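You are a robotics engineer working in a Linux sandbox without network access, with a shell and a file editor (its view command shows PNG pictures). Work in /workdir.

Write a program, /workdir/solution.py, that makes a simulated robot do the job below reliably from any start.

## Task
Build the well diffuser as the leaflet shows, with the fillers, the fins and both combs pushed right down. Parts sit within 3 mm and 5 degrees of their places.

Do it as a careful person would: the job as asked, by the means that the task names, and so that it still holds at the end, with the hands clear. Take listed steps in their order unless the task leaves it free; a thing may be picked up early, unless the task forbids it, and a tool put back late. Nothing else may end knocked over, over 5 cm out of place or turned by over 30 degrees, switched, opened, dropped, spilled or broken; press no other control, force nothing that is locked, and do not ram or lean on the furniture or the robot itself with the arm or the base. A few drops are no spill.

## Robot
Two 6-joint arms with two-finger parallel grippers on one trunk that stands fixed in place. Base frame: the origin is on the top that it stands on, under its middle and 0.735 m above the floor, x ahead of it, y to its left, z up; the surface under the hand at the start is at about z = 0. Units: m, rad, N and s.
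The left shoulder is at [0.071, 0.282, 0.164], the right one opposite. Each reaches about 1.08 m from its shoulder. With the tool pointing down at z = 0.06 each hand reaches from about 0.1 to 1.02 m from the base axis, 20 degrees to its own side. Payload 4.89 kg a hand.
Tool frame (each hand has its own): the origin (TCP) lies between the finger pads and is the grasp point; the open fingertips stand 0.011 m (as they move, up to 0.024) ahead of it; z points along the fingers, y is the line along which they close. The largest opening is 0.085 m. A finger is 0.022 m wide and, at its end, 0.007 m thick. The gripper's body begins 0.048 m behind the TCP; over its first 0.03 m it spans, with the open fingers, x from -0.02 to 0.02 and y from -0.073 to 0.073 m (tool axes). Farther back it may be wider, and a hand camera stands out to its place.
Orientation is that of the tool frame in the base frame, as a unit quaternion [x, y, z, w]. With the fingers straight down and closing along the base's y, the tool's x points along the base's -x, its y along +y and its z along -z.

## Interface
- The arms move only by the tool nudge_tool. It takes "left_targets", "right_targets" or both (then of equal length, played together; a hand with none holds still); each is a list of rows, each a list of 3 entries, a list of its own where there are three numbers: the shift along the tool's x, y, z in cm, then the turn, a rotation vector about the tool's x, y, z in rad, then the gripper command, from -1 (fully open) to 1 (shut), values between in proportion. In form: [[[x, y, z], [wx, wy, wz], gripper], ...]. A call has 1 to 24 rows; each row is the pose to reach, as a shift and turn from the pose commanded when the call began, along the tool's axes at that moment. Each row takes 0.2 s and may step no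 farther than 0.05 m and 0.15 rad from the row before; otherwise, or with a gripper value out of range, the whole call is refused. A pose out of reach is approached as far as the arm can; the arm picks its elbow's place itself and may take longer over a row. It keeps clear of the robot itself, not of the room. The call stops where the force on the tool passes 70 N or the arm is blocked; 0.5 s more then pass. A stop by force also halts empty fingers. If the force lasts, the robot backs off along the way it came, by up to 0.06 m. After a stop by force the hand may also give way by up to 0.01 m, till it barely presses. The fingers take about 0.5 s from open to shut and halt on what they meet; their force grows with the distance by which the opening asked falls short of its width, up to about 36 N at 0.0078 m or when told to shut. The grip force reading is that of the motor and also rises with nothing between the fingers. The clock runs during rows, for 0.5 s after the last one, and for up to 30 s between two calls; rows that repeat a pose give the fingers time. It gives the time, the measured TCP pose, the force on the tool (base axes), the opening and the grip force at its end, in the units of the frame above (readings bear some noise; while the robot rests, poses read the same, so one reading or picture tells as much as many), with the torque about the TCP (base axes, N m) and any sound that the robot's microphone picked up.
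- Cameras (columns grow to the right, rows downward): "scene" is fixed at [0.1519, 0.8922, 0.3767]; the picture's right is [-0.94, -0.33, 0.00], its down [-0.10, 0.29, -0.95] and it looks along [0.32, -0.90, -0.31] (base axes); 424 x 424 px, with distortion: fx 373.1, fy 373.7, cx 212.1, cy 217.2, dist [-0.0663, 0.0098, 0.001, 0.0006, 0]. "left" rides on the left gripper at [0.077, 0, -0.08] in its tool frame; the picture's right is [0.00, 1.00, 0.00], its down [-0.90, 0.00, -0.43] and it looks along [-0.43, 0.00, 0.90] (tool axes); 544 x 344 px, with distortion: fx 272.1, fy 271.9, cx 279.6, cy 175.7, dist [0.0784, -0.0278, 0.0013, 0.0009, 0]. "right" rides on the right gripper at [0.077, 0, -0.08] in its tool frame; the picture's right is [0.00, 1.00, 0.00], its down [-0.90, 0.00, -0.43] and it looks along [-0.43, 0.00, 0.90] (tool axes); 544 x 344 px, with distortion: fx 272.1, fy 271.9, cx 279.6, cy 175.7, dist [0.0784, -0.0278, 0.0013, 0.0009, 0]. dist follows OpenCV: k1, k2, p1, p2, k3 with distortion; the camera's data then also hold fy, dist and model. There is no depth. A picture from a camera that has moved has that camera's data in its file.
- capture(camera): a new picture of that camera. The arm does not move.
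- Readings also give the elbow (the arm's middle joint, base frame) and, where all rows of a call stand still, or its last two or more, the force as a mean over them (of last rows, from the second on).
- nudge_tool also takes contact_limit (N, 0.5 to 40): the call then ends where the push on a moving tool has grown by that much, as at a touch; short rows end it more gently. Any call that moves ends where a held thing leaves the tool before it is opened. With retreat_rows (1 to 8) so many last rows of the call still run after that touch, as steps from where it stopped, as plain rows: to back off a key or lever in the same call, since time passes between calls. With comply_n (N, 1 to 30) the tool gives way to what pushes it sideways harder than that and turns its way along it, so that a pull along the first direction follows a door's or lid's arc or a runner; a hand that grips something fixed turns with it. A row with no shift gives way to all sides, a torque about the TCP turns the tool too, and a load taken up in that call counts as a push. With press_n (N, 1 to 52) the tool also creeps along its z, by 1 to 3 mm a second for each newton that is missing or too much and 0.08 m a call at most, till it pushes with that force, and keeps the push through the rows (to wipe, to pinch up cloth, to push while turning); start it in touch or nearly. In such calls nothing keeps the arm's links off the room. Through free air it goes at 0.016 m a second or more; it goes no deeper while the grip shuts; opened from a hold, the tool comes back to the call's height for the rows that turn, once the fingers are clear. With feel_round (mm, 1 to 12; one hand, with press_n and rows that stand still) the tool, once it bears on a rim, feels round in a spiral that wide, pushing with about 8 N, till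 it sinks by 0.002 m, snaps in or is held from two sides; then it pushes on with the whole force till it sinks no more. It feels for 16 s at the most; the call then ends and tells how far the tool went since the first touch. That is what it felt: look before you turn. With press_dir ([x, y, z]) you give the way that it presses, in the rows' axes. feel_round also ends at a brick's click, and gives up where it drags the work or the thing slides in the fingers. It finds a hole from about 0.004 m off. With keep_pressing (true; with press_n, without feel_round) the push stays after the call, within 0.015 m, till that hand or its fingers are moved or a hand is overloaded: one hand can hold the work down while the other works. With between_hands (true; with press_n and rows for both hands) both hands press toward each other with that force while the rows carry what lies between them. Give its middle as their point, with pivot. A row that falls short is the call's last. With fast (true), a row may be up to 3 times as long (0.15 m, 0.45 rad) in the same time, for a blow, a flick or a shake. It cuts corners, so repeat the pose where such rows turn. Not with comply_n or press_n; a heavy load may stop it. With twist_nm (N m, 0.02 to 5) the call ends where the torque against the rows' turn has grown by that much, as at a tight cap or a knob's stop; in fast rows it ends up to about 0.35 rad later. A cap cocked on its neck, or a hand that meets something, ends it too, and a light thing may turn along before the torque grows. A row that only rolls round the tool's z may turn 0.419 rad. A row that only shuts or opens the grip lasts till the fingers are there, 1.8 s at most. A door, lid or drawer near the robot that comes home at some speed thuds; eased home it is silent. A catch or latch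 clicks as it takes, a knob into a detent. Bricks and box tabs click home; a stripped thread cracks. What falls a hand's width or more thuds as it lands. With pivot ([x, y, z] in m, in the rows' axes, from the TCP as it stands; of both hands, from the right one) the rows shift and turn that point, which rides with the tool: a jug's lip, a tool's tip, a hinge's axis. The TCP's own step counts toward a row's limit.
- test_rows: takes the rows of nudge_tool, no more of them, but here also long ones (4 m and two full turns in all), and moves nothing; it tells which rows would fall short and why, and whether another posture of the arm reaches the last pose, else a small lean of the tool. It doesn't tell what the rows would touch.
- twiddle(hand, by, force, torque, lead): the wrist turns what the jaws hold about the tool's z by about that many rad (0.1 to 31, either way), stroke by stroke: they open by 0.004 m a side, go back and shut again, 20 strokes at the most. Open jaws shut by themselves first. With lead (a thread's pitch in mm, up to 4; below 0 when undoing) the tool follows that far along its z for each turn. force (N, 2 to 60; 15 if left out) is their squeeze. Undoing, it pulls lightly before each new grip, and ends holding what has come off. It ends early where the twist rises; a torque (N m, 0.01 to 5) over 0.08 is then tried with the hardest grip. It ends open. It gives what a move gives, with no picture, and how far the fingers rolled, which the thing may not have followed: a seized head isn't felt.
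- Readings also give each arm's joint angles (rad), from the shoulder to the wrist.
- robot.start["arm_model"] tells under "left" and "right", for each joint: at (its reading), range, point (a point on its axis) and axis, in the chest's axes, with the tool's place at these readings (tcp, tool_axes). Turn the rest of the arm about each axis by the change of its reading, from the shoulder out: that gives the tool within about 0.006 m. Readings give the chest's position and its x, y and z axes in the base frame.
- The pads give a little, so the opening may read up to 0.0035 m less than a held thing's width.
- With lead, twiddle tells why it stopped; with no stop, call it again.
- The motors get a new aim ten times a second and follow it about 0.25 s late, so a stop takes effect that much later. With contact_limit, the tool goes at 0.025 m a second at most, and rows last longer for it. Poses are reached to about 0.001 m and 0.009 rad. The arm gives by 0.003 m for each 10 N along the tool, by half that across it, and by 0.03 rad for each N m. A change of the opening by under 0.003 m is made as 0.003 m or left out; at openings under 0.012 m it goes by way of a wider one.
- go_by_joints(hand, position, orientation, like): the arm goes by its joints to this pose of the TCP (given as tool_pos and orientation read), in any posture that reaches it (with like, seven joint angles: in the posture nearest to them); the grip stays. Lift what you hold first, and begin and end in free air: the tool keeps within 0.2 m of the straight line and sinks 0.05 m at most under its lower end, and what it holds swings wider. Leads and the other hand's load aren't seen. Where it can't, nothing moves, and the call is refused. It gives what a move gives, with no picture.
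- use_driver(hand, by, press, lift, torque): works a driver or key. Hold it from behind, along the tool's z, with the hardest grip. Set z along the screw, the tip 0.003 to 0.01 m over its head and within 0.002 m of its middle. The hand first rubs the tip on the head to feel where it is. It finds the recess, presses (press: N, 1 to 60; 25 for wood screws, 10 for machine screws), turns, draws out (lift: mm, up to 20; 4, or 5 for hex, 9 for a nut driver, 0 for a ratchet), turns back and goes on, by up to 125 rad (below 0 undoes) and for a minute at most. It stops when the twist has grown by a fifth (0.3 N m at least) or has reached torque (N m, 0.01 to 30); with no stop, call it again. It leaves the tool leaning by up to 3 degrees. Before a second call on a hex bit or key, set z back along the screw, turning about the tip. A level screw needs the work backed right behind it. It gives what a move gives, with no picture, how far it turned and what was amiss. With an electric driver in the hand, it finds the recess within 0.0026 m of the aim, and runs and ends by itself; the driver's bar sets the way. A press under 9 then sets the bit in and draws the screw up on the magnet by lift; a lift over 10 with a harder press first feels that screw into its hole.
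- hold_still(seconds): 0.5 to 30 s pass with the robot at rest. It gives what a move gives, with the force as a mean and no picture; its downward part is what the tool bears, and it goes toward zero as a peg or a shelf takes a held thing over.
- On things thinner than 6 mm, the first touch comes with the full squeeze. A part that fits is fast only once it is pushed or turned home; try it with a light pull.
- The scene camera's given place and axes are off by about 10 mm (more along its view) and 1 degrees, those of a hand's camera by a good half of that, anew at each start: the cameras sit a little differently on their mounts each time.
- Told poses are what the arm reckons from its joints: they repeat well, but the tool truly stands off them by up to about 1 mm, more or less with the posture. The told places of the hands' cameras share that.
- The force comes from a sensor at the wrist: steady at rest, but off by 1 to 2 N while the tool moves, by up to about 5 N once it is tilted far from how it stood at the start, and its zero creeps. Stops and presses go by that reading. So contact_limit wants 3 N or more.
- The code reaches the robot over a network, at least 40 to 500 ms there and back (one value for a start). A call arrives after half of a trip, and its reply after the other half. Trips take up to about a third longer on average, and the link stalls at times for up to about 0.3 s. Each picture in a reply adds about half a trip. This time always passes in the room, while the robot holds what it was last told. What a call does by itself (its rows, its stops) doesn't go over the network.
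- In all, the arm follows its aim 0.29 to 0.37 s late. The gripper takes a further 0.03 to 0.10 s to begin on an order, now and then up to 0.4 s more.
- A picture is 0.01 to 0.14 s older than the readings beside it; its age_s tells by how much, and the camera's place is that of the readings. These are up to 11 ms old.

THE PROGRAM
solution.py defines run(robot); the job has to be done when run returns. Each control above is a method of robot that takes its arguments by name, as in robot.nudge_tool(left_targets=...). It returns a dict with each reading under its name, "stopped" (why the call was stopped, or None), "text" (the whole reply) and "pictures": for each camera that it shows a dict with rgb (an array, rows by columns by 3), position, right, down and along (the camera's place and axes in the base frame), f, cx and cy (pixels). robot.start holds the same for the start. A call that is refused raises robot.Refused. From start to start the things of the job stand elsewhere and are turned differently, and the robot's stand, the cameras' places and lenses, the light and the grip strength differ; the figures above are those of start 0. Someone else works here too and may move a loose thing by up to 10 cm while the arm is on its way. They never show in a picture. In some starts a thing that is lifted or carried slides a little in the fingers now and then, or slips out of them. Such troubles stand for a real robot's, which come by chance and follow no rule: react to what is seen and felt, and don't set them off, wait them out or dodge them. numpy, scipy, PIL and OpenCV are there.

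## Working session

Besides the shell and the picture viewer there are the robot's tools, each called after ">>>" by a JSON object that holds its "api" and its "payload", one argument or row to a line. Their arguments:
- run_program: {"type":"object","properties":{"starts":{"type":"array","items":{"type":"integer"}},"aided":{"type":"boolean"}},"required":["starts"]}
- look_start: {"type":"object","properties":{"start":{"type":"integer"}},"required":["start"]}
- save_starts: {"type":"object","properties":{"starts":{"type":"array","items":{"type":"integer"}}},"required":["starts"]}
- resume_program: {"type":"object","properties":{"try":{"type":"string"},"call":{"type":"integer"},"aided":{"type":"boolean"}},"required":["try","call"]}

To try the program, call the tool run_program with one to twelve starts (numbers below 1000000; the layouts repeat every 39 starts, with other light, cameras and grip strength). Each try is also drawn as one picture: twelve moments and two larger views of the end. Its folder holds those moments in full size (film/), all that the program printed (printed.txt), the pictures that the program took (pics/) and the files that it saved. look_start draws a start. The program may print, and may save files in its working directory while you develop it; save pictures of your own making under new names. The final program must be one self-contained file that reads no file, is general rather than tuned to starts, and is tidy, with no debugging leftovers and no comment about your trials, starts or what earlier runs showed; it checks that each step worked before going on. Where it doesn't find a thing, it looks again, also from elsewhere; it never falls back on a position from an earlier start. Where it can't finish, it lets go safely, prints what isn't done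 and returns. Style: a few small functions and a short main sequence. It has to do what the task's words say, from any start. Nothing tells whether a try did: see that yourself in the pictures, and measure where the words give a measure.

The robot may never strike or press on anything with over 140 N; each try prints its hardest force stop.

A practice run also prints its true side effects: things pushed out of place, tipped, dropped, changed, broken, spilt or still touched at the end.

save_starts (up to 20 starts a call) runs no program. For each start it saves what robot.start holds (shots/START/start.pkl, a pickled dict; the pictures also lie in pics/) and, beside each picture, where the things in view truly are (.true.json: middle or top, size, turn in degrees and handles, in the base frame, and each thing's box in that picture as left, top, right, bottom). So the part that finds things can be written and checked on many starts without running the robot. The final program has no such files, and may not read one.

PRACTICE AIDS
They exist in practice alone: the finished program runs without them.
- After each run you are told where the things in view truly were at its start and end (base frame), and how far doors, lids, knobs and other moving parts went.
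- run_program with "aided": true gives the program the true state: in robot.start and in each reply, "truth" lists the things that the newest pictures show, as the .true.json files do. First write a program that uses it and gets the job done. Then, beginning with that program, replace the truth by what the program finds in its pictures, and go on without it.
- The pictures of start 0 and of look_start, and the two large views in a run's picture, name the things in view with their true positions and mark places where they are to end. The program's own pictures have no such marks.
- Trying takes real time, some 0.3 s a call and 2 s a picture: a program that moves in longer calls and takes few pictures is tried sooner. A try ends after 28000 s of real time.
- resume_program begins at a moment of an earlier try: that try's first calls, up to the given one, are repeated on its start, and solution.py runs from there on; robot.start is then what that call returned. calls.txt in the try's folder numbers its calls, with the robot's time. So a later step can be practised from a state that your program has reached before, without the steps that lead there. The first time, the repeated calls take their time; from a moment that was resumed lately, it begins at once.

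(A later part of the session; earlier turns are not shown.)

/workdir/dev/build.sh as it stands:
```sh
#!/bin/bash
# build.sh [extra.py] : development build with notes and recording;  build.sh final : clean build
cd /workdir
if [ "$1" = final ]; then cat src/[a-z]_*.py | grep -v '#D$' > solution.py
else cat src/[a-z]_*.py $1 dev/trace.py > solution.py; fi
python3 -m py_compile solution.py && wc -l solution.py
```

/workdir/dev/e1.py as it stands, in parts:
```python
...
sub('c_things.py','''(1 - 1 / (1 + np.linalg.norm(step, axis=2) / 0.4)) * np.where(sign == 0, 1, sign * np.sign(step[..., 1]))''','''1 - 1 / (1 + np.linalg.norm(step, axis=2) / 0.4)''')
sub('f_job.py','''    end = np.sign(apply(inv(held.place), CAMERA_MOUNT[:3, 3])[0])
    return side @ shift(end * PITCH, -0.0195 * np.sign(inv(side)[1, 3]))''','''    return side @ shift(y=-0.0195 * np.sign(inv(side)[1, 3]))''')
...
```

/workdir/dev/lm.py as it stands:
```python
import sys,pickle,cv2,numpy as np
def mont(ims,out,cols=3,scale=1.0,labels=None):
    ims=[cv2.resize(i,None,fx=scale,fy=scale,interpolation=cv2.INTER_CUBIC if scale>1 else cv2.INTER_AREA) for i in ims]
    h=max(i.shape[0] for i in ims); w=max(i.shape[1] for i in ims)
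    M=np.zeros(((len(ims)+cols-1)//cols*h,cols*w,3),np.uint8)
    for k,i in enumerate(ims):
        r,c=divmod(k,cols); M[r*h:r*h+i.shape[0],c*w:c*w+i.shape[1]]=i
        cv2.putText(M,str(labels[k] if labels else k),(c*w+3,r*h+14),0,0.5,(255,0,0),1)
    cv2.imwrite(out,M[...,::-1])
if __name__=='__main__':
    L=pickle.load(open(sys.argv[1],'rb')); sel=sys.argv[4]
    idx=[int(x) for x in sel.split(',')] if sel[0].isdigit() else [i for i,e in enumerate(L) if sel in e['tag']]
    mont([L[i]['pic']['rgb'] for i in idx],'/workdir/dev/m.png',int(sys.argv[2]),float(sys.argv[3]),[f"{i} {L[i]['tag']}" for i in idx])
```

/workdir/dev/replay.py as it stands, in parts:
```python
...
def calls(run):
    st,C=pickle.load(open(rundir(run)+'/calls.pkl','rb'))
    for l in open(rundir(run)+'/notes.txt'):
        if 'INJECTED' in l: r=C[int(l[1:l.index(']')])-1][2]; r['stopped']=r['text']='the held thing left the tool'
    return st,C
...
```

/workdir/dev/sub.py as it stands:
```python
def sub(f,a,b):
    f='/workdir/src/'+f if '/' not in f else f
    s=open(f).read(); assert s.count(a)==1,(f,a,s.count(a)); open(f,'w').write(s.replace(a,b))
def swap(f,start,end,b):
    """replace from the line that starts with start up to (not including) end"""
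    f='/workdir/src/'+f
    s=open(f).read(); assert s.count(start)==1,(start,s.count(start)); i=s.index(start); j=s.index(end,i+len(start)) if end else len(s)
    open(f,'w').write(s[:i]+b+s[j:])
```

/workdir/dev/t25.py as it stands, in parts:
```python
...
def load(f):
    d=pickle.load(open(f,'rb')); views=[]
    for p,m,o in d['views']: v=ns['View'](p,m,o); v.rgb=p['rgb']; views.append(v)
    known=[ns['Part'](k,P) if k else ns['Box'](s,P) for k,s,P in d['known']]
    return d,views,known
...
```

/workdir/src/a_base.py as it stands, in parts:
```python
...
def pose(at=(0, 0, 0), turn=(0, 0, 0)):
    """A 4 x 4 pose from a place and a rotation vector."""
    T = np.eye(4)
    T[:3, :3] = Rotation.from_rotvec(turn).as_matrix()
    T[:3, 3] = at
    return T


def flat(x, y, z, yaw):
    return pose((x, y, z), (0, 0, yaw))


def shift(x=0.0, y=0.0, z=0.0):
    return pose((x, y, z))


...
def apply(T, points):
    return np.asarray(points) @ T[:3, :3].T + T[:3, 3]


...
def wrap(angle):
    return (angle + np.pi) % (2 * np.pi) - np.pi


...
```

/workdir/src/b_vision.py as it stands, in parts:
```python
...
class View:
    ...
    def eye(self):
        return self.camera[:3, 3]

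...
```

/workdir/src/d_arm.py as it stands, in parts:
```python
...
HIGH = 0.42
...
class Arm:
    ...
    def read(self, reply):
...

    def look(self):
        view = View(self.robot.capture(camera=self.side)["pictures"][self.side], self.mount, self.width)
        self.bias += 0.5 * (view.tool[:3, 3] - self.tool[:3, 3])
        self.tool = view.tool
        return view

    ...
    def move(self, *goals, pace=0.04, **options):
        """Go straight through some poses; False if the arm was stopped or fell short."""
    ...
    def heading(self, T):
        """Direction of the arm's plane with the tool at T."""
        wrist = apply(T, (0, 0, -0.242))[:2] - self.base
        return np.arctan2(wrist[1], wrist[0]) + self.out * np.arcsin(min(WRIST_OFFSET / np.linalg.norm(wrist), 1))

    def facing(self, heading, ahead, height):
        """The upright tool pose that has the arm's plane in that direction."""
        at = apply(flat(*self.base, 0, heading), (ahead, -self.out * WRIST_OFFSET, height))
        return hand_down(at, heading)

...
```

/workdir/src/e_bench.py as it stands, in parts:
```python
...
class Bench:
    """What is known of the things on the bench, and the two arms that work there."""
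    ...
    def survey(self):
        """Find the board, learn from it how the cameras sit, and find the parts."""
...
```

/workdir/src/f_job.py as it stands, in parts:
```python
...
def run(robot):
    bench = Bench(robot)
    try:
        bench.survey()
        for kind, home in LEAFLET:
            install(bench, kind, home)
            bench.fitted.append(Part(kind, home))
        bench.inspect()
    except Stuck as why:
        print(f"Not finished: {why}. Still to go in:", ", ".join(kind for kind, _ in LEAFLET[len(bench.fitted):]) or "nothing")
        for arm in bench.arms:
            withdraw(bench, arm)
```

```bash
cd /workdir/dev; python3 -c "
from replay import *
st=calls('049_start105')[0]; s0=calls('049_start100')[0]
for m in (st['arm_model']['left'],s0['arm_model']['left'],s0['arm_model']['right']):
  for k,v in m.items(): print(k,v)
"
```

```text
at [2.55569, -1.22801, 0.0, 0.93009, -0.29671, 1.57202, 2.55534]
range [[-2.96706, 2.96706], [-1.65806, 1.95477], [0.0, 0.0], [0.03491, 2.86234], [-1.15192, 4.76475], [-2.96706, 2.96706], [-3.05433, 3.05433]]
point [[0.06, 0.42, 0.0], [-0.0163, 0.535, 0.0], [-0.0163, 0.535, 0.0], [0.3896, 0.6472, 0.1429], [0.4855, 0.7109, 0.5176], [0.4153, 0.8167, 0.5176], [0.3319, 0.7612, 0.4177]]
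axis [[0.0, 0.0, -1.0], [0.553, -0.8332, 0.0], [0.0, 0.0, 0.0], [0.553, -0.8332, 0.0], [-0.553, 0.8332, 0.0], [-0.8332, -0.553, 0.0013], [0.0004, 0.0018, 1.0]]
slides [False, False, False, False, False, False, False]
tcp [0.3319, 0.7609, 0.2757]
tool_axes [[-1.0, 0.0002, 0.0004], [0.0002, 1.0, -0.0018], [-0.0004, -0.0018, -1.0]]
at [-1.15331, -0.18413, 0.0, 1.87134, 1.68826, 1.57062, -1.15314]
range [[-2.96706, 2.96706], [-1.65806, 1.95477], [0.0, 0.0], [0.03491, 2.86234], [-1.15192, 4.76475], [-2.96706, 2.96706], [-3.05433, 3.05433]]
point [[0.06, 0.42, 0.0], [0.1861, 0.364, 0.0], [0.1861, 0.364, 0.0], [0.0348, 0.3461, 0.4179], [0.1927, 0.7019, 0.3723], [0.3088, 0.6504, 0.3723], [0.3494, 0.7419, 0.2724]]
axis [[0.0, 0.0, -1.0], [-0.9141, 0.4055, 0.0], [0.0, 0.0, 0.0], [-0.9141, 0.4055, 0.0], [0.9141, -0.4055, 0.0], [0.4055, 0.9141, 0.001], [-0.0005, -0.0009, 1.0]]
slides [False, False, False, False, False, False, False]
tcp [0.3495, 0.7421, 0.1304]
tool_axes [[-1.0, -0.0001, -0.0005], [-0.0001, 1.0, 0.0009], [0.0005, 0.0009, -1.0]]
at [0.57613, 0.23894, 0.0, 1.57097, 1.80991, 1.57062, 0.57613]
range [[-2.96706, 2.96706], [-1.65806, 1.95477], [0.0, 0.0], [0.03491, 2.86234], [-1.15192, 4.76475], [-2.96706, 2.96706], [-3.05433, 3.05433]]
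point [[0.06, -0.42, 0.0], [-0.0152, -0.3043, 0.0], [-0.0152, -0.3043, 0.0], [0.1405, -0.3593, 0.413], [0.4599, -0.1519, 0.3201], [0.3907, -0.0454, 0.3201], [0.4746, 0.0091, 0.2201]]
axis [[0.0, 0.0, 1.0], [-0.5447, 0.8386, 0.0], [0.0, 0.0, 0.0], [-0.5447, 0.8386, 0.0], [0.5447, -0.8386, 0.0], [-0.8386, -0.5447, 0.0001], [-0.0002, 0.0, -1.0]]
slides [False, False, False, False, False, False, False]
tcp [0.4745, 0.0091, 0.078]
tool_axes [[-1.0, 0.0001, 0.0002], [0.0001, 1.0, 0.0], [-0.0002, 0.0, -1.0]]
```

>>> {"api": "save_starts", "payload": {
  "starts": [220,221,222,223,224,225,226,227,228,229,230,231,232,233,234,235,236,237,238,239]
}}

```text
shots/220: start.pkl, pics/000_scene.true.json, pics/000_right.true.json, pics/000_left.true.json
shots/221: start.pkl, pics/000_scene.true.json, pics/000_right.true.json, pics/000_left.true.json
shots/222: start.pkl, pics/000_scene.true.json, pics/000_right.true.json, pics/000_left.true.json
shots/223: start.pkl, pics/000_scene.true.json, pics/000_right.true.json, pics/000_left.true.json
shots/224: start.pkl, pics/000_scene.true.json, pics/000_right.true.json, pics/000_left.true.json
shots/225: start.pkl, pics/000_scene.true.json, pics/000_right.true.json, pics/000_left.true.json
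shots/226: start.pkl, pics/000_scene.true.json, pics/000_right.true.json, pics/000_left.true.json
shots/227: start.pkl, pics/000_scene.true.json, pics/000_right.true.json, pics/000_left.true.json
shots/228: start.pkl, pics/000_scene.true.json, pics/000_right.true.json, pics/000_left.true.json
shots/229: start.pkl, pics/000_scene.true.json, pics/000_right.true.json, pics/000_left.true.json
shots/230: start.pkl, pics/000_scene.true.json, pics/000_right.true.json, pics/000_left.true.json
shots/231: start.pkl, pics/000_scene.true.json, pics/000_right.true.json, pics/000_left.true.json
shots/232: start.pkl, pics/000_scene.true.json, pics/000_right.true.json, pics/000_left.true.json
shots/233: start.pkl, pics/000_scene.true.json, pics/000_right.true.json, pics/000_left.true.json
shots/234: start.pkl, pics/000_scene.true.json, pics/000_right.true.json, pics/000_left.true.json
shots/235: start.pkl, pics/000_scene.true.json, pics/000_right.true.json, pics/000_left.true.json
shots/236: start.pkl, pics/000_scene.true.json, pics/000_right.true.json, pics/000_left.true.json
shots/237: start.pkl, pics/000_scene.true.json, pics/000_right.true.json, pics/000_left.true.json
shots/238: start.pkl, pics/000_scene.true.json, pics/000_right.true.json, pics/000_left.true.json
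shots/239: start.pkl, pics/000_scene.true.json, pics/000_right.true.json, pics/000_left.true.json
```

>>> {"api": "save_starts", "payload": {
  "starts": [240,241,242,243,244,245,246,247,248,249,250,251,252,253,254,255,256,257,258,259]
}}

```text
shots/240: start.pkl, pics/000_scene.true.json, pics/000_right.true.json, pics/000_left.true.json
shots/241: start.pkl, pics/000_scene.true.json, pics/000_right.true.json, pics/000_left.true.json
shots/242: start.pkl, pics/000_scene.true.json, pics/000_right.true.json, pics/000_left.true.json
shots/243: start.pkl, pics/000_scene.true.json, pics/000_right.true.json, pics/000_left.true.json
shots/244: start.pkl, pics/000_scene.true.json, pics/000_right.true.json, pics/000_left.true.json
shots/245: start.pkl, pics/000_scene.true.json, pics/000_right.true.json, pics/000_left.true.json
shots/246: start.pkl, pics/000_scene.true.json, pics/000_right.true.json, pics/000_left.true.json
shots/247: start.pkl, pics/000_scene.true.json, pics/000_right.true.json, pics/000_left.true.json
shots/248: start.pkl, pics/000_scene.true.json, pics/000_right.true.json, pics/000_left.true.json
shots/249: start.pkl, pics/000_scene.true.json, pics/000_right.true.json, pics/000_left.true.json
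shots/250: start.pkl, pics/000_scene.true.json, pics/000_right.true.json, pics/000_left.true.json
shots/251: start.pkl, pics/000_scene.true.json, pics/000_right.true.json, pics/000_left.true.json
shots/252: start.pkl, pics/000_scene.true.json, pics/000_right.true.json, pics/000_left.true.json
shots/253: start.pkl, pics/000_scene.true.json, pics/000_right.true.json, pics/000_left.true.json
shots/254: start.pkl, pics/000_scene.true.json, pics/000_right.true.json, pics/000_left.true.json
shots/255: start.pkl, pics/000_scene.true.json, pics/000_right.true.json, pics/000_left.true.json
shots/256: start.pkl, pics/000_scene.true.json, pics/000_right.true.json, pics/000_left.true.json
shots/257: start.pkl, pics/000_scene.true.json, pics/000_right.true.json, pics/000_left.true.json
shots/258: start.pkl, pics/000_scene.true.json, pics/000_right.true.json, pics/000_left.true.json
shots/259: start.pkl, pics/000_scene.true.json, pics/000_right.true.json, pics/000_left.true.json
```

>>> {"api": "save_starts", "payload": {
  "starts": [260,261,262,263,264,265,266,267,268,269,270,271,272,273,274,275,276,277,278,279]
}}

```text
shots/260: start.pkl, pics/000_scene.true.json, pics/000_right.true.json, pics/000_left.true.json
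shots/261: start.pkl, pics/000_scene.true.json, pics/000_right.true.json, pics/000_left.true.json
shots/262: start.pkl, pics/000_scene.true.json, pics/000_right.true.json, pics/000_left.true.json
shots/263: start.pkl, pics/000_scene.true.json, pics/000_right.true.json, pics/000_left.true.json
shots/264: start.pkl, pics/000_scene.true.json, pics/000_right.true.json, pics/000_left.true.json
shots/265: start.pkl, pics/000_scene.true.json, pics/000_right.true.json, pics/000_left.true.json
shots/266: start.pkl, pics/000_scene.true.json, pics/000_right.true.json, pics/000_left.true.json
shots/267: start.pkl, pics/000_scene.true.json, pics/000_right.true.json, pics/000_left.true.json
shots/268: start.pkl, pics/000_scene.true.json, pics/000_right.true.json, pics/000_left.true.json
shots/269: start.pkl, pics/000_scene.true.json, pics/000_right.true.json, pics/000_left.true.json
shots/270: start.pkl, pics/000_scene.true.json, pics/000_right.true.json, pics/000_left.true.json
shots/271: start.pkl, pics/000_scene.true.json, pics/000_right.true.json, pics/000_left.true.json
shots/272: start.pkl, pics/000_scene.true.json, pics/000_right.true.json, pics/000_left.true.json
shots/273: start.pkl, pics/000_scene.true.json, pics/000_right.true.json, pics/000_left.true.json
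shots/274: start.pkl, pics/000_scene.true.json, pics/000_right.true.json, pics/000_left.true.json
shots/275: start.pkl, pics/000_scene.true.json, pics/000_right.true.json, pics/000_left.true.json
shots/276: start.pkl, pics/000_scene.true.json, pics/000_right.true.json, pics/000_left.true.json
shots/277: start.pkl, pics/000_scene.true.json, pics/000_right.true.json, pics/000_left.true.json
shots/278: start.pkl, pics/000_scene.true.json, pics/000_right.true.json, pics/000_left.true.json
shots/279: start.pkl, pics/000_scene.true.json, pics/000_right.true.json, pics/000_left.true.json
```

>>> {"api": "save_starts", "payload": {
  "starts": [280,281,282,283,284,285,286,287,288,289,290,291,292,293,294,295,296,297,298,299]
}}

```text
shots/280: start.pkl, pics/000_scene.true.json, pics/000_right.true.json, pics/000_left.true.json
shots/281: start.pkl, pics/000_scene.true.json, pics/000_right.true.json, pics/000_left.true.json
shots/282: start.pkl, pics/000_scene.true.json, pics/000_right.true.json, pics/000_left.true.json
shots/283: start.pkl, pics/000_scene.true.json, pics/000_right.true.json, pics/000_left.true.json
shots/284: start.pkl, pics/000_scene.true.json, pics/000_right.true.json, pics/000_left.true.json
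shots/285: start.pkl, pics/000_scene.true.json, pics/000_right.true.json, pics/000_left.true.json
shots/286: start.pkl, pics/000_scene.true.json, pics/000_right.true.json, pics/000_left.true.json
shots/287: start.pkl, pics/000_scene.true.json, pics/000_right.true.json, pics/000_left.true.json
shots/288: start.pkl, pics/000_scene.true.json, pics/000_right.true.json, pics/000_left.true.json
shots/289: start.pkl, pics/000_scene.true.json, pics/000_right.true.json, pics/000_left.true.json
shots/290: start.pkl, pics/000_scene.true.json, pics/000_right.true.json, pics/000_left.true.json
shots/291: start.pkl, pics/000_scene.true.json, pics/000_right.true.json, pics/000_left.true.json
shots/292: start.pkl, pics/000_scene.true.json, pics/000_right.true.json, pics/000_left.true.json
shots/293: start.pkl, pics/000_scene.true.json, pics/000_right.true.json, pics/000_left.true.json
shots/294: start.pkl, pics/000_scene.true.json, pics/000_right.true.json, pics/000_left.true.json
shots/295: start.pkl, pics/000_scene.true.json, pics/000_right.true.json, pics/000_left.true.json
shots/296: start.pkl, pics/000_scene.true.json, pics/000_right.true.json, pics/000_left.true.json
shots/297: start.pkl, pics/000_scene.true.json, pics/000_right.true.json, pics/000_left.true.json
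shots/298: start.pkl, pics/000_scene.true.json, pics/000_right.true.json, pics/000_left.true.json
shots/299: start.pkl, pics/000_scene.true.json, pics/000_right.true.json, pics/000_left.true.json
```

```bash
cd /workdir/dev; cat > post.py <<'EOF'
from replay import *
import glob
seen={}
for f in sorted(glob.glob('/workdir/shots/*/start.pkl')):
    st=pickle.load(open(f,'rb')); st.pop('pictures'); seen[int(f.split('/')[-2])]=st
print(len(seen))
for s in ('left','right'):
    for k,st in sorted(seen.items()):
        J=np.array(st[s+'_joint angles']); P=np.array(st[s+'_tool_pos'])
        if k>=int(sys.argv[1]) and (abs(J[0])>1.3 or J[1]<-0.5 or not 1.2<J[4]<2.1 or abs(J[5]-1.57)>0.05 or abs(J[6]-J[0])>0.05 or P[2]>0.36 or P[2]<0.22 or P[0]>0.68): print(s,k,k%39,J,P)
EOF
python3 post.py 0
```

```text
139
left 2 2 [ 0.   -0.74  0.    2.2   1.46  1.57  0.  ] [0.26 0.29 0.28]
left 6 6 [-1.57  0.4   0.    1.42  1.81  1.57 -1.57] [0.19 1.06 0.22]
left 222 27 [-1.67 -0.66  0.    2.15  1.49  1.57 -1.67] [0.17 0.66 0.29]
left 236 2 [ 0.01 -0.73  0.    2.22  1.49  1.57  0.01] [0.26 0.28 0.27]
left 240 6 [-1.57  0.39  0.    1.28  1.67  1.57 -1.56] [0.2  1.07 0.28]
left 259 25 [-0.16  0.3   0.    1.43  1.74  1.57 -0.16] [0.69 0.38 0.26]
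left 261 27 [-1.69 -0.68  0.    2.22  1.54  1.57 -1.69] [0.17 0.66 0.26]
left 275 2 [-0.13 -0.53  0.    1.99  1.45  1.57 -0.13] [0.35 0.32 0.33]
right 19 19 [-1.67 -0.29  0.    1.99  1.7   1.57 -1.67] [ 0.16 -0.8   0.28]
right 214 19 [-1.72 -0.34  0.    1.87  1.53  1.57 -1.72] [ 0.14 -0.79  0.34]
right 253 19 [-1.67 -0.29  0.    1.88  1.58  1.57 -1.67] [ 0.16 -0.8   0.32]
right 292 19 [-1.63 -0.25  0.    1.96  1.71  1.57 -1.63] [ 0.17 -0.81  0.28]
```

```bash
cd /workdir/dev; cat > /tmp/j.py <<'EOF'


def run(robot):
    bench = Bench(robot)
    arm = bench.arms[0]
    def go(T, like):
        try:
            r = robot.go_by_joints(hand="left", position=T[:3, 3].tolist(), orientation=Rotation.from_matrix(T[:3, :3]).as_quat().tolist(), like=like)
            print("ok", r["left_joint angles"], r["left_tool_pos"], r["stopped"], r["time"], [l for l in r["text"].split("\n") if not l.startswith(("left_", "right_", "chest", "time"))])
            return True
        except robot.Refused as e:
            print("refused", e)
    usual = [0, 0, 0, 1.5, 1.5, 1.57, 0]
    for T in (arm.facing(0, 0.46, HIGH), arm.facing(0, 0.4, 0.55), arm.facing(0.6, 0.3, 0.6), arm.facing(0, 0.2, 0.65)):
        if go(T, usual): break
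    T = arm.facing(0, 0.4, 0.4)
    go(T, usual)
    go(T, [0, 0.3, 0, 1.0, 4.4, -1.57, 3.0])
    go(T @ flat(0, 0, 0, 0.5), [0, 0.3, 0, 1.0, 4.4, -1.57, 3.0])
    go(arm.facing(0, 0.46, HIGH), usual)
EOF
./build.sh /tmp/j.py
```

```text
1659 solution.py
```

>>> {"api": "run_program", "payload": {
  "starts": [105],
  "aided": true
}}

```text
start 105: the program ran to its end; ended at 18 s after 8 calls; force stops 0; side effects: none; picture: runs/055_start105/film.png
truly, at the start (base frame, m): grooved backboard middle [0.214, 0.072, 0.016], turned -13.0 degrees; low well filler middle [0.265, -0.082, 0.012], turned -91.0 degrees; low well filler middle [0.133, -0.095, 0.012], turned -121.0 degrees; middling well filler middle [0.11, -0.213, 0.018], turned -97.0 degrees; middling well filler middle [0.376, -0.139, 0.018], turned 104.0 degrees; high well filler middle [0.297, -0.213, 0.024], turned -99.0 degrees; plywood fin middle [0.314, 0.492, 0.045], turned -10.0 degrees; plywood fin middle [0.309, 0.464, 0.045], turned -10.0 degrees; plywood fin middle [0.304, 0.437, 0.045], turned -10.0 degrees; plywood fin middle [0.299, 0.409, 0.045], turned -10.0 degrees; plywood fin middle [0.294, 0.382, 0.045], turned -10.0 degrees; plywood fin middle [0.289, 0.354, 0.045], turned -10.0 degrees; plywood fin middle [0.284, 0.326, 0.045], turned -10.0 degrees; plywood fin middle [0.279, 0.299, 0.045], turned -10.0 degrees; walnut comb middle [0.311, -0.325, 0.04], turned -29.0 degrees; walnut comb middle [0.293, -0.357, 0.04], turned -29.0 degrees
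truly, at the end (base frame, m): grooved backboard middle [0.214, 0.072, 0.016], turned -13.0 degrees; low well filler middle [0.133, -0.095, 0.012], turned -121.0 degrees; middling well filler middle [0.11, -0.213, 0.018], turned -97.0 degrees; middling well filler middle [0.376, -0.139, 0.018], turned 104.0 degrees; high well filler middle [0.297, -0.213, 0.024], turned -99.0 degrees; plywood fin middle [0.314, 0.492, 0.045], turned -10.0 degrees; plywood fin middle [0.309, 0.464, 0.045], turned -10.0 degrees; plywood fin middle [0.304, 0.437, 0.045], turned -10.0 degrees; plywood fin middle [0.299, 0.409, 0.045], turned -10.0 degrees; plywood fin middle [0.294, 0.382, 0.045], turned -10.0 degrees; plywood fin middle [0.289, 0.354, 0.045], turned -10.0 degrees; plywood fin middle [0.284, 0.326, 0.045], turned -10.0 degrees; plywood fin middle [0.279, 0.299, 0.045], turned -10.0 degrees; walnut comb middle [0.311, -0.325, 0.04], turned -29.0 degrees; walnut comb middle [0.293, -0.357, 0.04], turned -29.0 degrees; leaflet middle [0.539, 0.118, 0.133], turned -90.0 degrees
refused it found no way there; nothing moved
refused it found no way there; nothing moved
refused it found no way there; nothing moved
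ok [0.007, -0.293, 0.0, 0.902, 0.607, 1.574, 0.007] [0.2602, 0.2856, 0.6502] None 4.7 []
ok [-0.002, -0.204, 0.0, 1.616, 1.408, 1.569, 0.0] [0.4606, 0.286, 0.3998] None 6.5 []
ok [-0.002, -0.206, 0.0, 1.618, 1.414, 1.569, 0.0] [0.4604, 0.286, 0.3999] None 7.5 []
ok [-0.002, 0.271, 0.0, 1.126, 4.538, -1.567, 2.642] [0.4597, 0.2856, 0.3997] None 12.7 []
ok [-0.002, -0.061, 0.0, 1.443, 1.386, 1.569, 0.002] [0.5201, 0.286, 0.4194] None 17.4 []
```

```bash
cd /workdir/dev; python3 - <<'EOF'
from sub import *
sub('d_arm.py','''    def look(self):''','''    def unfold(self):
        """Bring an arm that starts bent over backwards, or with its wrist flipped, into the usual posture."""
        model = self.robot.start["arm_model"][self.side]
        start, tool = np.array(model["at"]), self.tool
        if start[5] > 0 and abs(wrap(self.heading(tool) + self.out * start[0])) < 0.5:
            return
        points = np.add(model["point"], self.robot.start["chest position"])
        for angles in np.linspace(start, (min(start[0], 0), -0.2, 0, 1.5, 1.3, np.pi / 2, 0), 6)[1:]:
            T = tool
            for point, axis, change in reversed([*zip(points, np.array(model["axis"]), angles - start)]):
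                T = pose(point, change * axis) @ pose(-point) @ T
            with suppress(self.robot.Refused):
                orientation = Rotation.from_matrix(T[:3, :3]).as_quat().tolist()
                self.read(self.robot.go_by_joints(hand=self.side, position=T[:3, 3].tolist(), orientation=orientation, like=angles.tolist()))
        self.aim = self.tool

    def look(self):''')
sub('f_job.py','''    try:
        bench.survey()''','''    try:
        for arm in bench.arms:
            arm.unfold()
        bench.survey()''')
EOF
cat > /tmp/j.py <<'EOF'


def run(robot):
    class R:
        Refused = robot.Refused
        start = dict(robot.start)
        def go_by_joints(s, **kw):
            try: r = robot.go_by_joints(**kw)
            except robot.Refused as e: print("   refused", np.round(kw["like"], 2)); raise
            s.last = r; print("  ", np.round(r[kw["hand"] + "_joint angles"], 2), np.round(r[kw["hand"] + "_tool_pos"], 2), r["stopped"]); return r
    r = R(); r.last = robot.start
    def model_at(side, angles):
        m = robot.start["arm_model"][side]; T = np.eye(4); P = []; A = []
        for p, a, c in zip(np.array(m["point"]), np.array(m["axis"]), np.array(angles) - m["at"]):
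            P.append(apply(T, p).tolist()); A.append((T[:3, :3] @ a).tolist()); T = T @ pose(p, c * a) @ pose(-p)
        tool = np.eye(4); tool[:3, :3] = np.array(m["tool_axes"]).T; tool[:3, 3] = m["tcp"]
        return dict(at=list(angles), point=P, axis=A), shift(z=0.1639) @ T @ tool
    print("own start"); Arm(r, "left").unfold()
    for side, odd in (("left", (0, 0.27, 0, 1.13, 4.54, -1.57, 2.6)), ("left", (-2.6, -1.2, 0, 0.9, -0.3, 1.57, -2.6)), ("left", (2.0, -1.0, 0, 0.2, 2.34, -1.57, -1.1)),
                      ("right", (2.556, -1.229, 0, 0.93, -0.297, 1.573, 2.555))):
        print("to", side, odd)
        for angles in np.linspace(r.last[side + "_joint angles"], odd, 6)[1:]:
            T = model_at(side, angles)[1]
            with suppress(robot.Refused):
                r.last = robot.go_by_joints(hand=side, position=T[:3, 3].tolist(), orientation=Rotation.from_matrix(T[:3, :3]).as_quat().tolist(), like=angles.tolist())
        print("at", r.last[side + "_joint angles"], r.last[side + "_tool_pos"])
        r.start = dict(r.last, arm_model={side: model_at(side, r.last[side + "_joint angles"])[0]})
        Arm(r, side).unfold()
EOF
./build.sh /tmp/j.py
```

```text
1685 solution.py
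```

>>> {"api": "run_program", "payload": {
  "starts": [105],
  "aided": true
}}

```text
start 105: the program ran to its end; ended at 70 s after 40 calls; force stops 0; side effects: none; picture: runs/056_start105/film.png
truly, at the start (base frame, m): grooved backboard middle [0.214, 0.072, 0.016], turned -13.0 degrees; low well filler middle [0.265, -0.082, 0.012], turned -91.0 degrees; low well filler middle [0.133, -0.095, 0.012], turned -121.0 degrees; middling well filler middle [0.11, -0.213, 0.018], turned -97.0 degrees; middling well filler middle [0.376, -0.139, 0.018], turned 104.0 degrees; high well filler middle [0.297, -0.213, 0.024], turned -99.0 degrees; plywood fin middle [0.314, 0.492, 0.045], turned -10.0 degrees; plywood fin middle [0.309, 0.464, 0.045], turned -10.0 degrees; plywood fin middle [0.304, 0.437, 0.045], turned -10.0 degrees; plywood fin middle [0.299, 0.409, 0.045], turned -10.0 degrees; plywood fin middle [0.294, 0.382, 0.045], turned -10.0 degrees; plywood fin middle [0.289, 0.354, 0.045], turned -10.0 degrees; plywood fin middle [0.284, 0.326, 0.045], turned -10.0 degrees; plywood fin middle [0.279, 0.299, 0.045], turned -10.0 degrees; walnut comb middle [0.311, -0.325, 0.04], turned -29.0 degrees; walnut comb middle [0.293, -0.357, 0.04], turned -29.0 degrees
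truly, at the end (base frame, m): grooved backboard middle [0.214, 0.072, 0.016], turned -13.0 degrees; low well filler middle [0.265, -0.082, 0.012], turned -91.0 degrees; low well filler middle [0.133, -0.095, 0.012], turned -121.0 degrees; middling well filler middle [0.11, -0.213, 0.018], turned -97.0 degrees; middling well filler middle [0.376, -0.139, 0.018], turned 104.0 degrees; high well filler middle [0.297, -0.213, 0.024], turned -99.0 degrees; plywood fin middle [0.314, 0.492, 0.045], turned -10.0 degrees; plywood fin middle [0.309, 0.464, 0.045], turned -10.0 degrees; plywood fin middle [0.304, 0.437, 0.045], turned -10.0 degrees; plywood fin middle [0.299, 0.409, 0.045], turned -10.0 degrees; plywood fin middle [0.294, 0.382, 0.045], turned -10.0 degrees; plywood fin middle [0.289, 0.354, 0.045], turned -10.0 degrees; plywood fin middle [0.284, 0.326, 0.045], turned -10.0 degrees; plywood fin middle [0.279, 0.299, 0.045], turned -10.0 degrees; walnut comb middle [0.311, -0.325, 0.04], turned -29.0 degrees; walnut comb middle [0.293, -0.357, 0.04], turned -29.0 degrees
own start
   [ 2.04 -1.02  0.    1.04  0.02  1.57  2.04] [0.06 0.71 0.54] None
   [ 1.53 -0.82  0.    1.16  0.34  1.57  1.53] [-0.08  0.49  0.58] None
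   [ 1.02 -0.61  0.    1.27  0.66  1.57  1.02] [-0.    0.27  0.58] None
   [ 0.51 -0.4   0.    1.38  0.98  1.57  0.51] [0.22 0.18 0.53] None
   [ 0.   -0.2   0.    1.5   1.3   1.57  0.  ] [0.45 0.29 0.44] None
to left (0, 0.27, 0, 1.13, 4.54, -1.57, 2.6)
at [-0.002, 0.269, 0.0, 1.131, 4.541, -1.567, 2.601] [0.4595, 0.2859, 0.3981]
   [ 0.    0.18  0.    1.2   3.89 -0.95  2.09] [0.32 0.14 0.56] None
   [-0.    0.09  0.    1.27  3.24 -0.32  1.56] [0.38 0.06 0.74] None
   [-0.   -0.01  0.    1.35  2.6   0.31  1.04] [0.54 0.06 0.75] None
   [-0.01 -0.11  0.    1.43  1.95  0.93  0.52] [0.59 0.15 0.58] None
   [-0.   -0.2   0.    1.5   1.31  1.57 -0.  ] [0.45 0.29 0.44] None
to left (-2.6, -1.2, 0, 0.9, -0.3, 1.57, -2.6)
at [-2.602, -1.199, 0.0, 0.902, -0.3, 1.574, -2.602] [0.4817, 0.323, 0.4505]
   [-2.6  -1.    0.    1.02  0.02  1.57 -2.09] [0.34 0.41 0.54] None
   [-2.61 -0.8   0.    1.14  0.34  1.57 -1.57] [0.19 0.5  0.59] None
   [-2.59 -0.6   0.    1.26  0.66  1.58 -1.02] [0.04 0.59 0.58] None
   [-2.6  -0.4   0.    1.38  0.98  1.57 -0.52] [-0.09  0.67  0.53] None
   [-2.6  -0.2   0.    1.5   1.29  1.57  0.  ] [-0.21  0.74  0.44] None
to left (2.0, -1.0, 0, 0.2, 2.34, -1.57, -1.1)
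at [2.004, -1.011, 0.0, 0.223, 2.353, -1.564, -1.093] [0.2474, 1.147, 0.4243]
   [ 1.6  -0.84  0.    0.46  2.14 -0.94 -0.88] [-0.2   1.08  0.71] None
   [ 1.2  -0.68  0.    0.73  1.94 -0.32 -0.64] [-0.41  0.62  0.96] None
   [ 0.98 -0.48  0.    1.    1.88  0.49 -0.33] [-0.16  0.12  0.95] None
   [ 0.8  -0.52  0.    1.13  1.53  0.64 -0.48] [-0.05  0.06  0.85] stopped (right hand): the arm was blocked; the commanded pose is now the measured one
   [ 0.79 -0.52  0.    1.13  1.52  0.62 -0.49] [-0.05  0.06  0.85] stopped (left hand): the arm was blocked (hand on the robot's body); the commanded pose is now the measured one
to right (2.556, -1.229, 0, 0.93, -0.297, 1.573, 2.555)
at [-1.21, -0.15, 0.0, 1.47, 1.316, 1.569, -1.213] [0.3323, -0.7611, 0.4394]
```

```bash
cd /workdir/dev; python3 - <<'EOF'
from sub import *
sub('d_arm.py','''        for angles in np.linspace(start, (min(start[0], 0), -0.2, 0, 1.5, 1.3, np.pi / 2, 0), 6)[1:]:
''','''        upright = start[0], -0.5, 0, 1.0, 0.5, np.pi / 2, 0
        turned = min(start[0], 0), *upright[1:]
        for angles in np.vstack([np.linspace(start, upright, 4)[1:], np.linspace(upright, turned, 4)[1:]]):
''')
sub('d_arm.py','''        self.aim = self.tool

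    def look''','''        self.aim = self.tool
        self.move(self.facing(self.heading(self.tool), 0.4, HIGH))

    def look''')
EOF
sed -i 's/        Refused = robot.Refused/        Refused = robot.Refused\n        def nudge_tool(s, **kw): s.last = robot.nudge_tool(**kw); print("  moved", s.last["left_tool_pos"], s.last["right_tool_pos"], s.last["stopped"]); return s.last/' /tmp/j.py; ./build.sh /tmp/j.py
```

```text
1689 solution.py
```

>>> {"api": "run_program", "payload": {
  "starts": [105],
  "aided": true
}}

```text
start 105: the program ran to its end; ended at 88 s after 48 calls; force stops 0; side effects: none; picture: runs/057_start105/film.png
truly, at the start (base frame, m): grooved backboard middle [0.214, 0.072, 0.016], turned -13.0 degrees; low well filler middle [0.265, -0.082, 0.012], turned -91.0 degrees; low well filler middle [0.133, -0.095, 0.012], turned -121.0 degrees; middling well filler middle [0.11, -0.213, 0.018], turned -97.0 degrees; middling well filler middle [0.376, -0.139, 0.018], turned 104.0 degrees; high well filler middle [0.297, -0.213, 0.024], turned -99.0 degrees; plywood fin middle [0.314, 0.492, 0.045], turned -10.0 degrees; plywood fin middle [0.309, 0.464, 0.045], turned -10.0 degrees; plywood fin middle [0.304, 0.437, 0.045], turned -10.0 degrees; plywood fin middle [0.299, 0.409, 0.045], turned -10.0 degrees; plywood fin middle [0.294, 0.382, 0.045], turned -10.0 degrees; plywood fin middle [0.289, 0.354, 0.045], turned -10.0 degrees; plywood fin middle [0.284, 0.326, 0.045], turned -10.0 degrees; plywood fin middle [0.279, 0.299, 0.045], turned -10.0 degrees; walnut comb middle [0.311, -0.325, 0.04], turned -29.0 degrees; walnut comb middle [0.293, -0.357, 0.04], turned -29.0 degrees
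truly, at the end (base frame, m): grooved backboard middle [0.214, 0.072, 0.016], turned -13.0 degrees; low well filler middle [0.133, -0.095, 0.012], turned -121.0 degrees; middling well filler middle [0.11, -0.213, 0.018], turned -97.0 degrees; middling well filler middle [0.376, -0.139, 0.018], turned 104.0 degrees; high well filler middle [0.297, -0.213, 0.024], turned -99.0 degrees; plywood fin middle [0.314, 0.492, 0.045], turned -10.0 degrees; plywood fin middle [0.309, 0.464, 0.045], turned -10.0 degrees; plywood fin middle [0.304, 0.437, 0.045], turned -10.0 degrees; plywood fin middle [0.299, 0.409, 0.045], turned -10.0 degrees; plywood fin middle [0.294, 0.382, 0.045], turned -10.0 degrees; plywood fin middle [0.289, 0.354, 0.045], turned -10.0 degrees; plywood fin middle [0.284, 0.326, 0.045], turned -10.0 degrees; plywood fin middle [0.279, 0.299, 0.045], turned -10.0 degrees; walnut comb middle [0.311, -0.325, 0.04], turned -29.0 degrees; walnut comb middle [0.293, -0.357, 0.04], turned -29.0 degrees; leaflet middle [0.539, 0.118, 0.133], turned -90.0 degrees
own start
   [ 2.56 -0.99  0.    0.96 -0.03  1.57  1.7 ] [0.21 0.68 0.55] None
   [ 2.54 -0.74  0.    0.98  0.23  1.57  0.83] [0.07 0.58 0.62] None
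   [ 2.57 -0.5   0.    1.    0.5   1.57  0.01] [-0.08  0.49  0.64] None
   [ 1.71 -0.5   0.    1.    0.5   1.57  0.01] [-0.08  0.35  0.64] None
   [ 0.86 -0.5   0.    1.    0.5   1.57  0.01] [0.01 0.27 0.64] None
   [ 0.   -0.5   0.    1.    0.5   1.57  0.  ] [0.14 0.29 0.64] None
  moved [0.4584, 0.2854, 0.4193] [0.4738, -0.0239, 0.2944] None
to left (0, 0.27, 0, 1.13, 4.54, -1.57, 2.6)
at [-0.003, 0.272, 0.0, 1.129, 4.536, -1.566, 2.599] [0.4596, 0.2861, 0.3979]
   [-0.    0.01  0.    1.09  3.18 -0.52  1.72] [0.26 0.08 0.79] None
   [-0.   -0.24  0.    1.04  1.84  0.52  0.86] [0.4  0.08 0.88] None
   [-0.02 -0.5   0.    1.    0.5   1.57 -0.02] [0.14 0.29 0.64] None
   [-0.01 -0.5   0.    1.    0.5   1.57 -0.01] [0.14 0.29 0.64] None
   [-0.01 -0.5   0.    1.    0.5   1.57 -0.01] [0.14 0.29 0.64] None
   [-0.01 -0.5   0.    1.    0.5   1.57 -0.01] [0.14 0.29 0.64] None
  moved [0.4626, 0.2922, 0.4194] [0.4738, -0.0239, 0.2944] None
to left (-2.6, -1.2, 0, 0.9, -0.3, 1.57, -2.6)
at [-2.602, -1.201, 0.0, 0.901, -0.3, 1.574, -2.599] [0.4824, 0.3228, 0.4499]
   [-2.61 -0.97  0.    0.94 -0.04  1.57 -1.73] [0.35 0.4  0.55] None
   [-2.6  -0.73  0.    0.97  0.23  1.57 -0.87] [0.21 0.49 0.62] None
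   [-2.61 -0.5   0.    1.    0.5   1.57 -0.  ] [0.06 0.58 0.64] None
   [-2.61 -0.5   0.    1.    0.5   1.57 -0.  ] [0.06 0.58 0.64] None
   [-2.61 -0.5   0.    1.    0.5   1.57 -0.  ] [0.06 0.58 0.64] None
   [-2.61 -0.5   0.    1.    0.5   1.57 -0.  ] [0.06 0.58 0.64] None
  moved [-0.2172, 0.7377, 0.4203] [0.4738, -0.0234, 0.2943] None
to left (2.0, -1.0, 0, 0.2, 2.34, -1.57, -1.1)
at [2.004, -1.0, 0.0, 0.197, 2.344, -1.564, -1.096] [0.2481, 1.1469, 0.4242]
   [ 2.01 -0.83  0.    0.46  1.73 -0.52 -0.72] [0.01 1.12 0.84] None
   [ 2.01 -0.66  0.    0.73  1.12  0.53 -0.36] [-0.22  0.64  0.92] None
   [ 2.01 -0.5   0.    1.    0.5   1.57  0.01] [-0.1   0.4   0.64] None
   [ 1.34 -0.5   0.    1.    0.5   1.57 -0.01] [-0.05  0.31  0.64] None
   [ 0.69 -0.49  0.    0.99  0.5   1.58  0.02] [0.04 0.26 0.64] None
   [-0.   -0.5   0.    1.    0.5   1.57 -0.  ] [0.15 0.29 0.64] None
  moved [0.46, 0.2889, 0.4201] [0.4739, -0.0241, 0.2943] None
to right (2.556, -1.229, 0, 0.93, -0.297, 1.573, 2.555)
at [-1.21, -0.15, 0.0, 1.47, 1.316, 1.569, -1.215] [0.3324, -0.7611, 0.4393]
```

```bash
cd /workdir && cat dev/build.sh && wc -l src/* && ls && ls dev
```

```text
#!/bin/bash
# build.sh [extra.py] : development build with notes and recording;  build.sh final : clean build
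cd /workdir
if [ "$1" = final ]; then cat src/[a-z]_*.py | grep -v '#D$' > solution.py
else cat src/[a-z]_*.py $1 dev/trace.py > solution.py; fi
python3 -m py_compile solution.py && wc -l solution.py
   64 src/a_base.py
  239 src/b_vision.py
  273 src/c_things.py
  102 src/c_ustrays.py
  223 src/d_arm.py
  299 src/e_bench.py
  419 src/f_job.py
 1619 total
__pycache__
dev
pics
runs
shots
solution.py
src
start0
base.txt
build.sh
cal1.py
col.py
col2.py
core.py
d.sh
e1.py
g.py
held.pkl
held.py
inject.py
lay.py
layouts.py
lib0.py
lib1.py
lm.py
m.png
m2.png
m_left.png
m_right.png
mont.py
mounts.pkl
n.sh
new.txt
new2.txt
post.py
pr.sh
replay.py
resume.py
s.sh
sb.pkl
sb.py
st.pkl
st.py
strays
strip.py
sub.py
t1.py
t10.py
t11.py
t12.py
t13.py
t14.py
t15.py
t2.py
t20.py
t21.py
t22.py
t23.py
t24.py
t25.py
t26.py
t27.py
t28.py
t29.py
t3.py
t30.py
t31.py
t32.py
t33.pkl
t33.py
t34.py
t35.py
t4.py
t5.py
t6.py
t7.py
t8.py
t9.py
trace.py
tv.pkl
tv.py
tv2.py
tv3.py
tv4.py
x1.py
x2.py
x3.py
x4.py
x5.py
```

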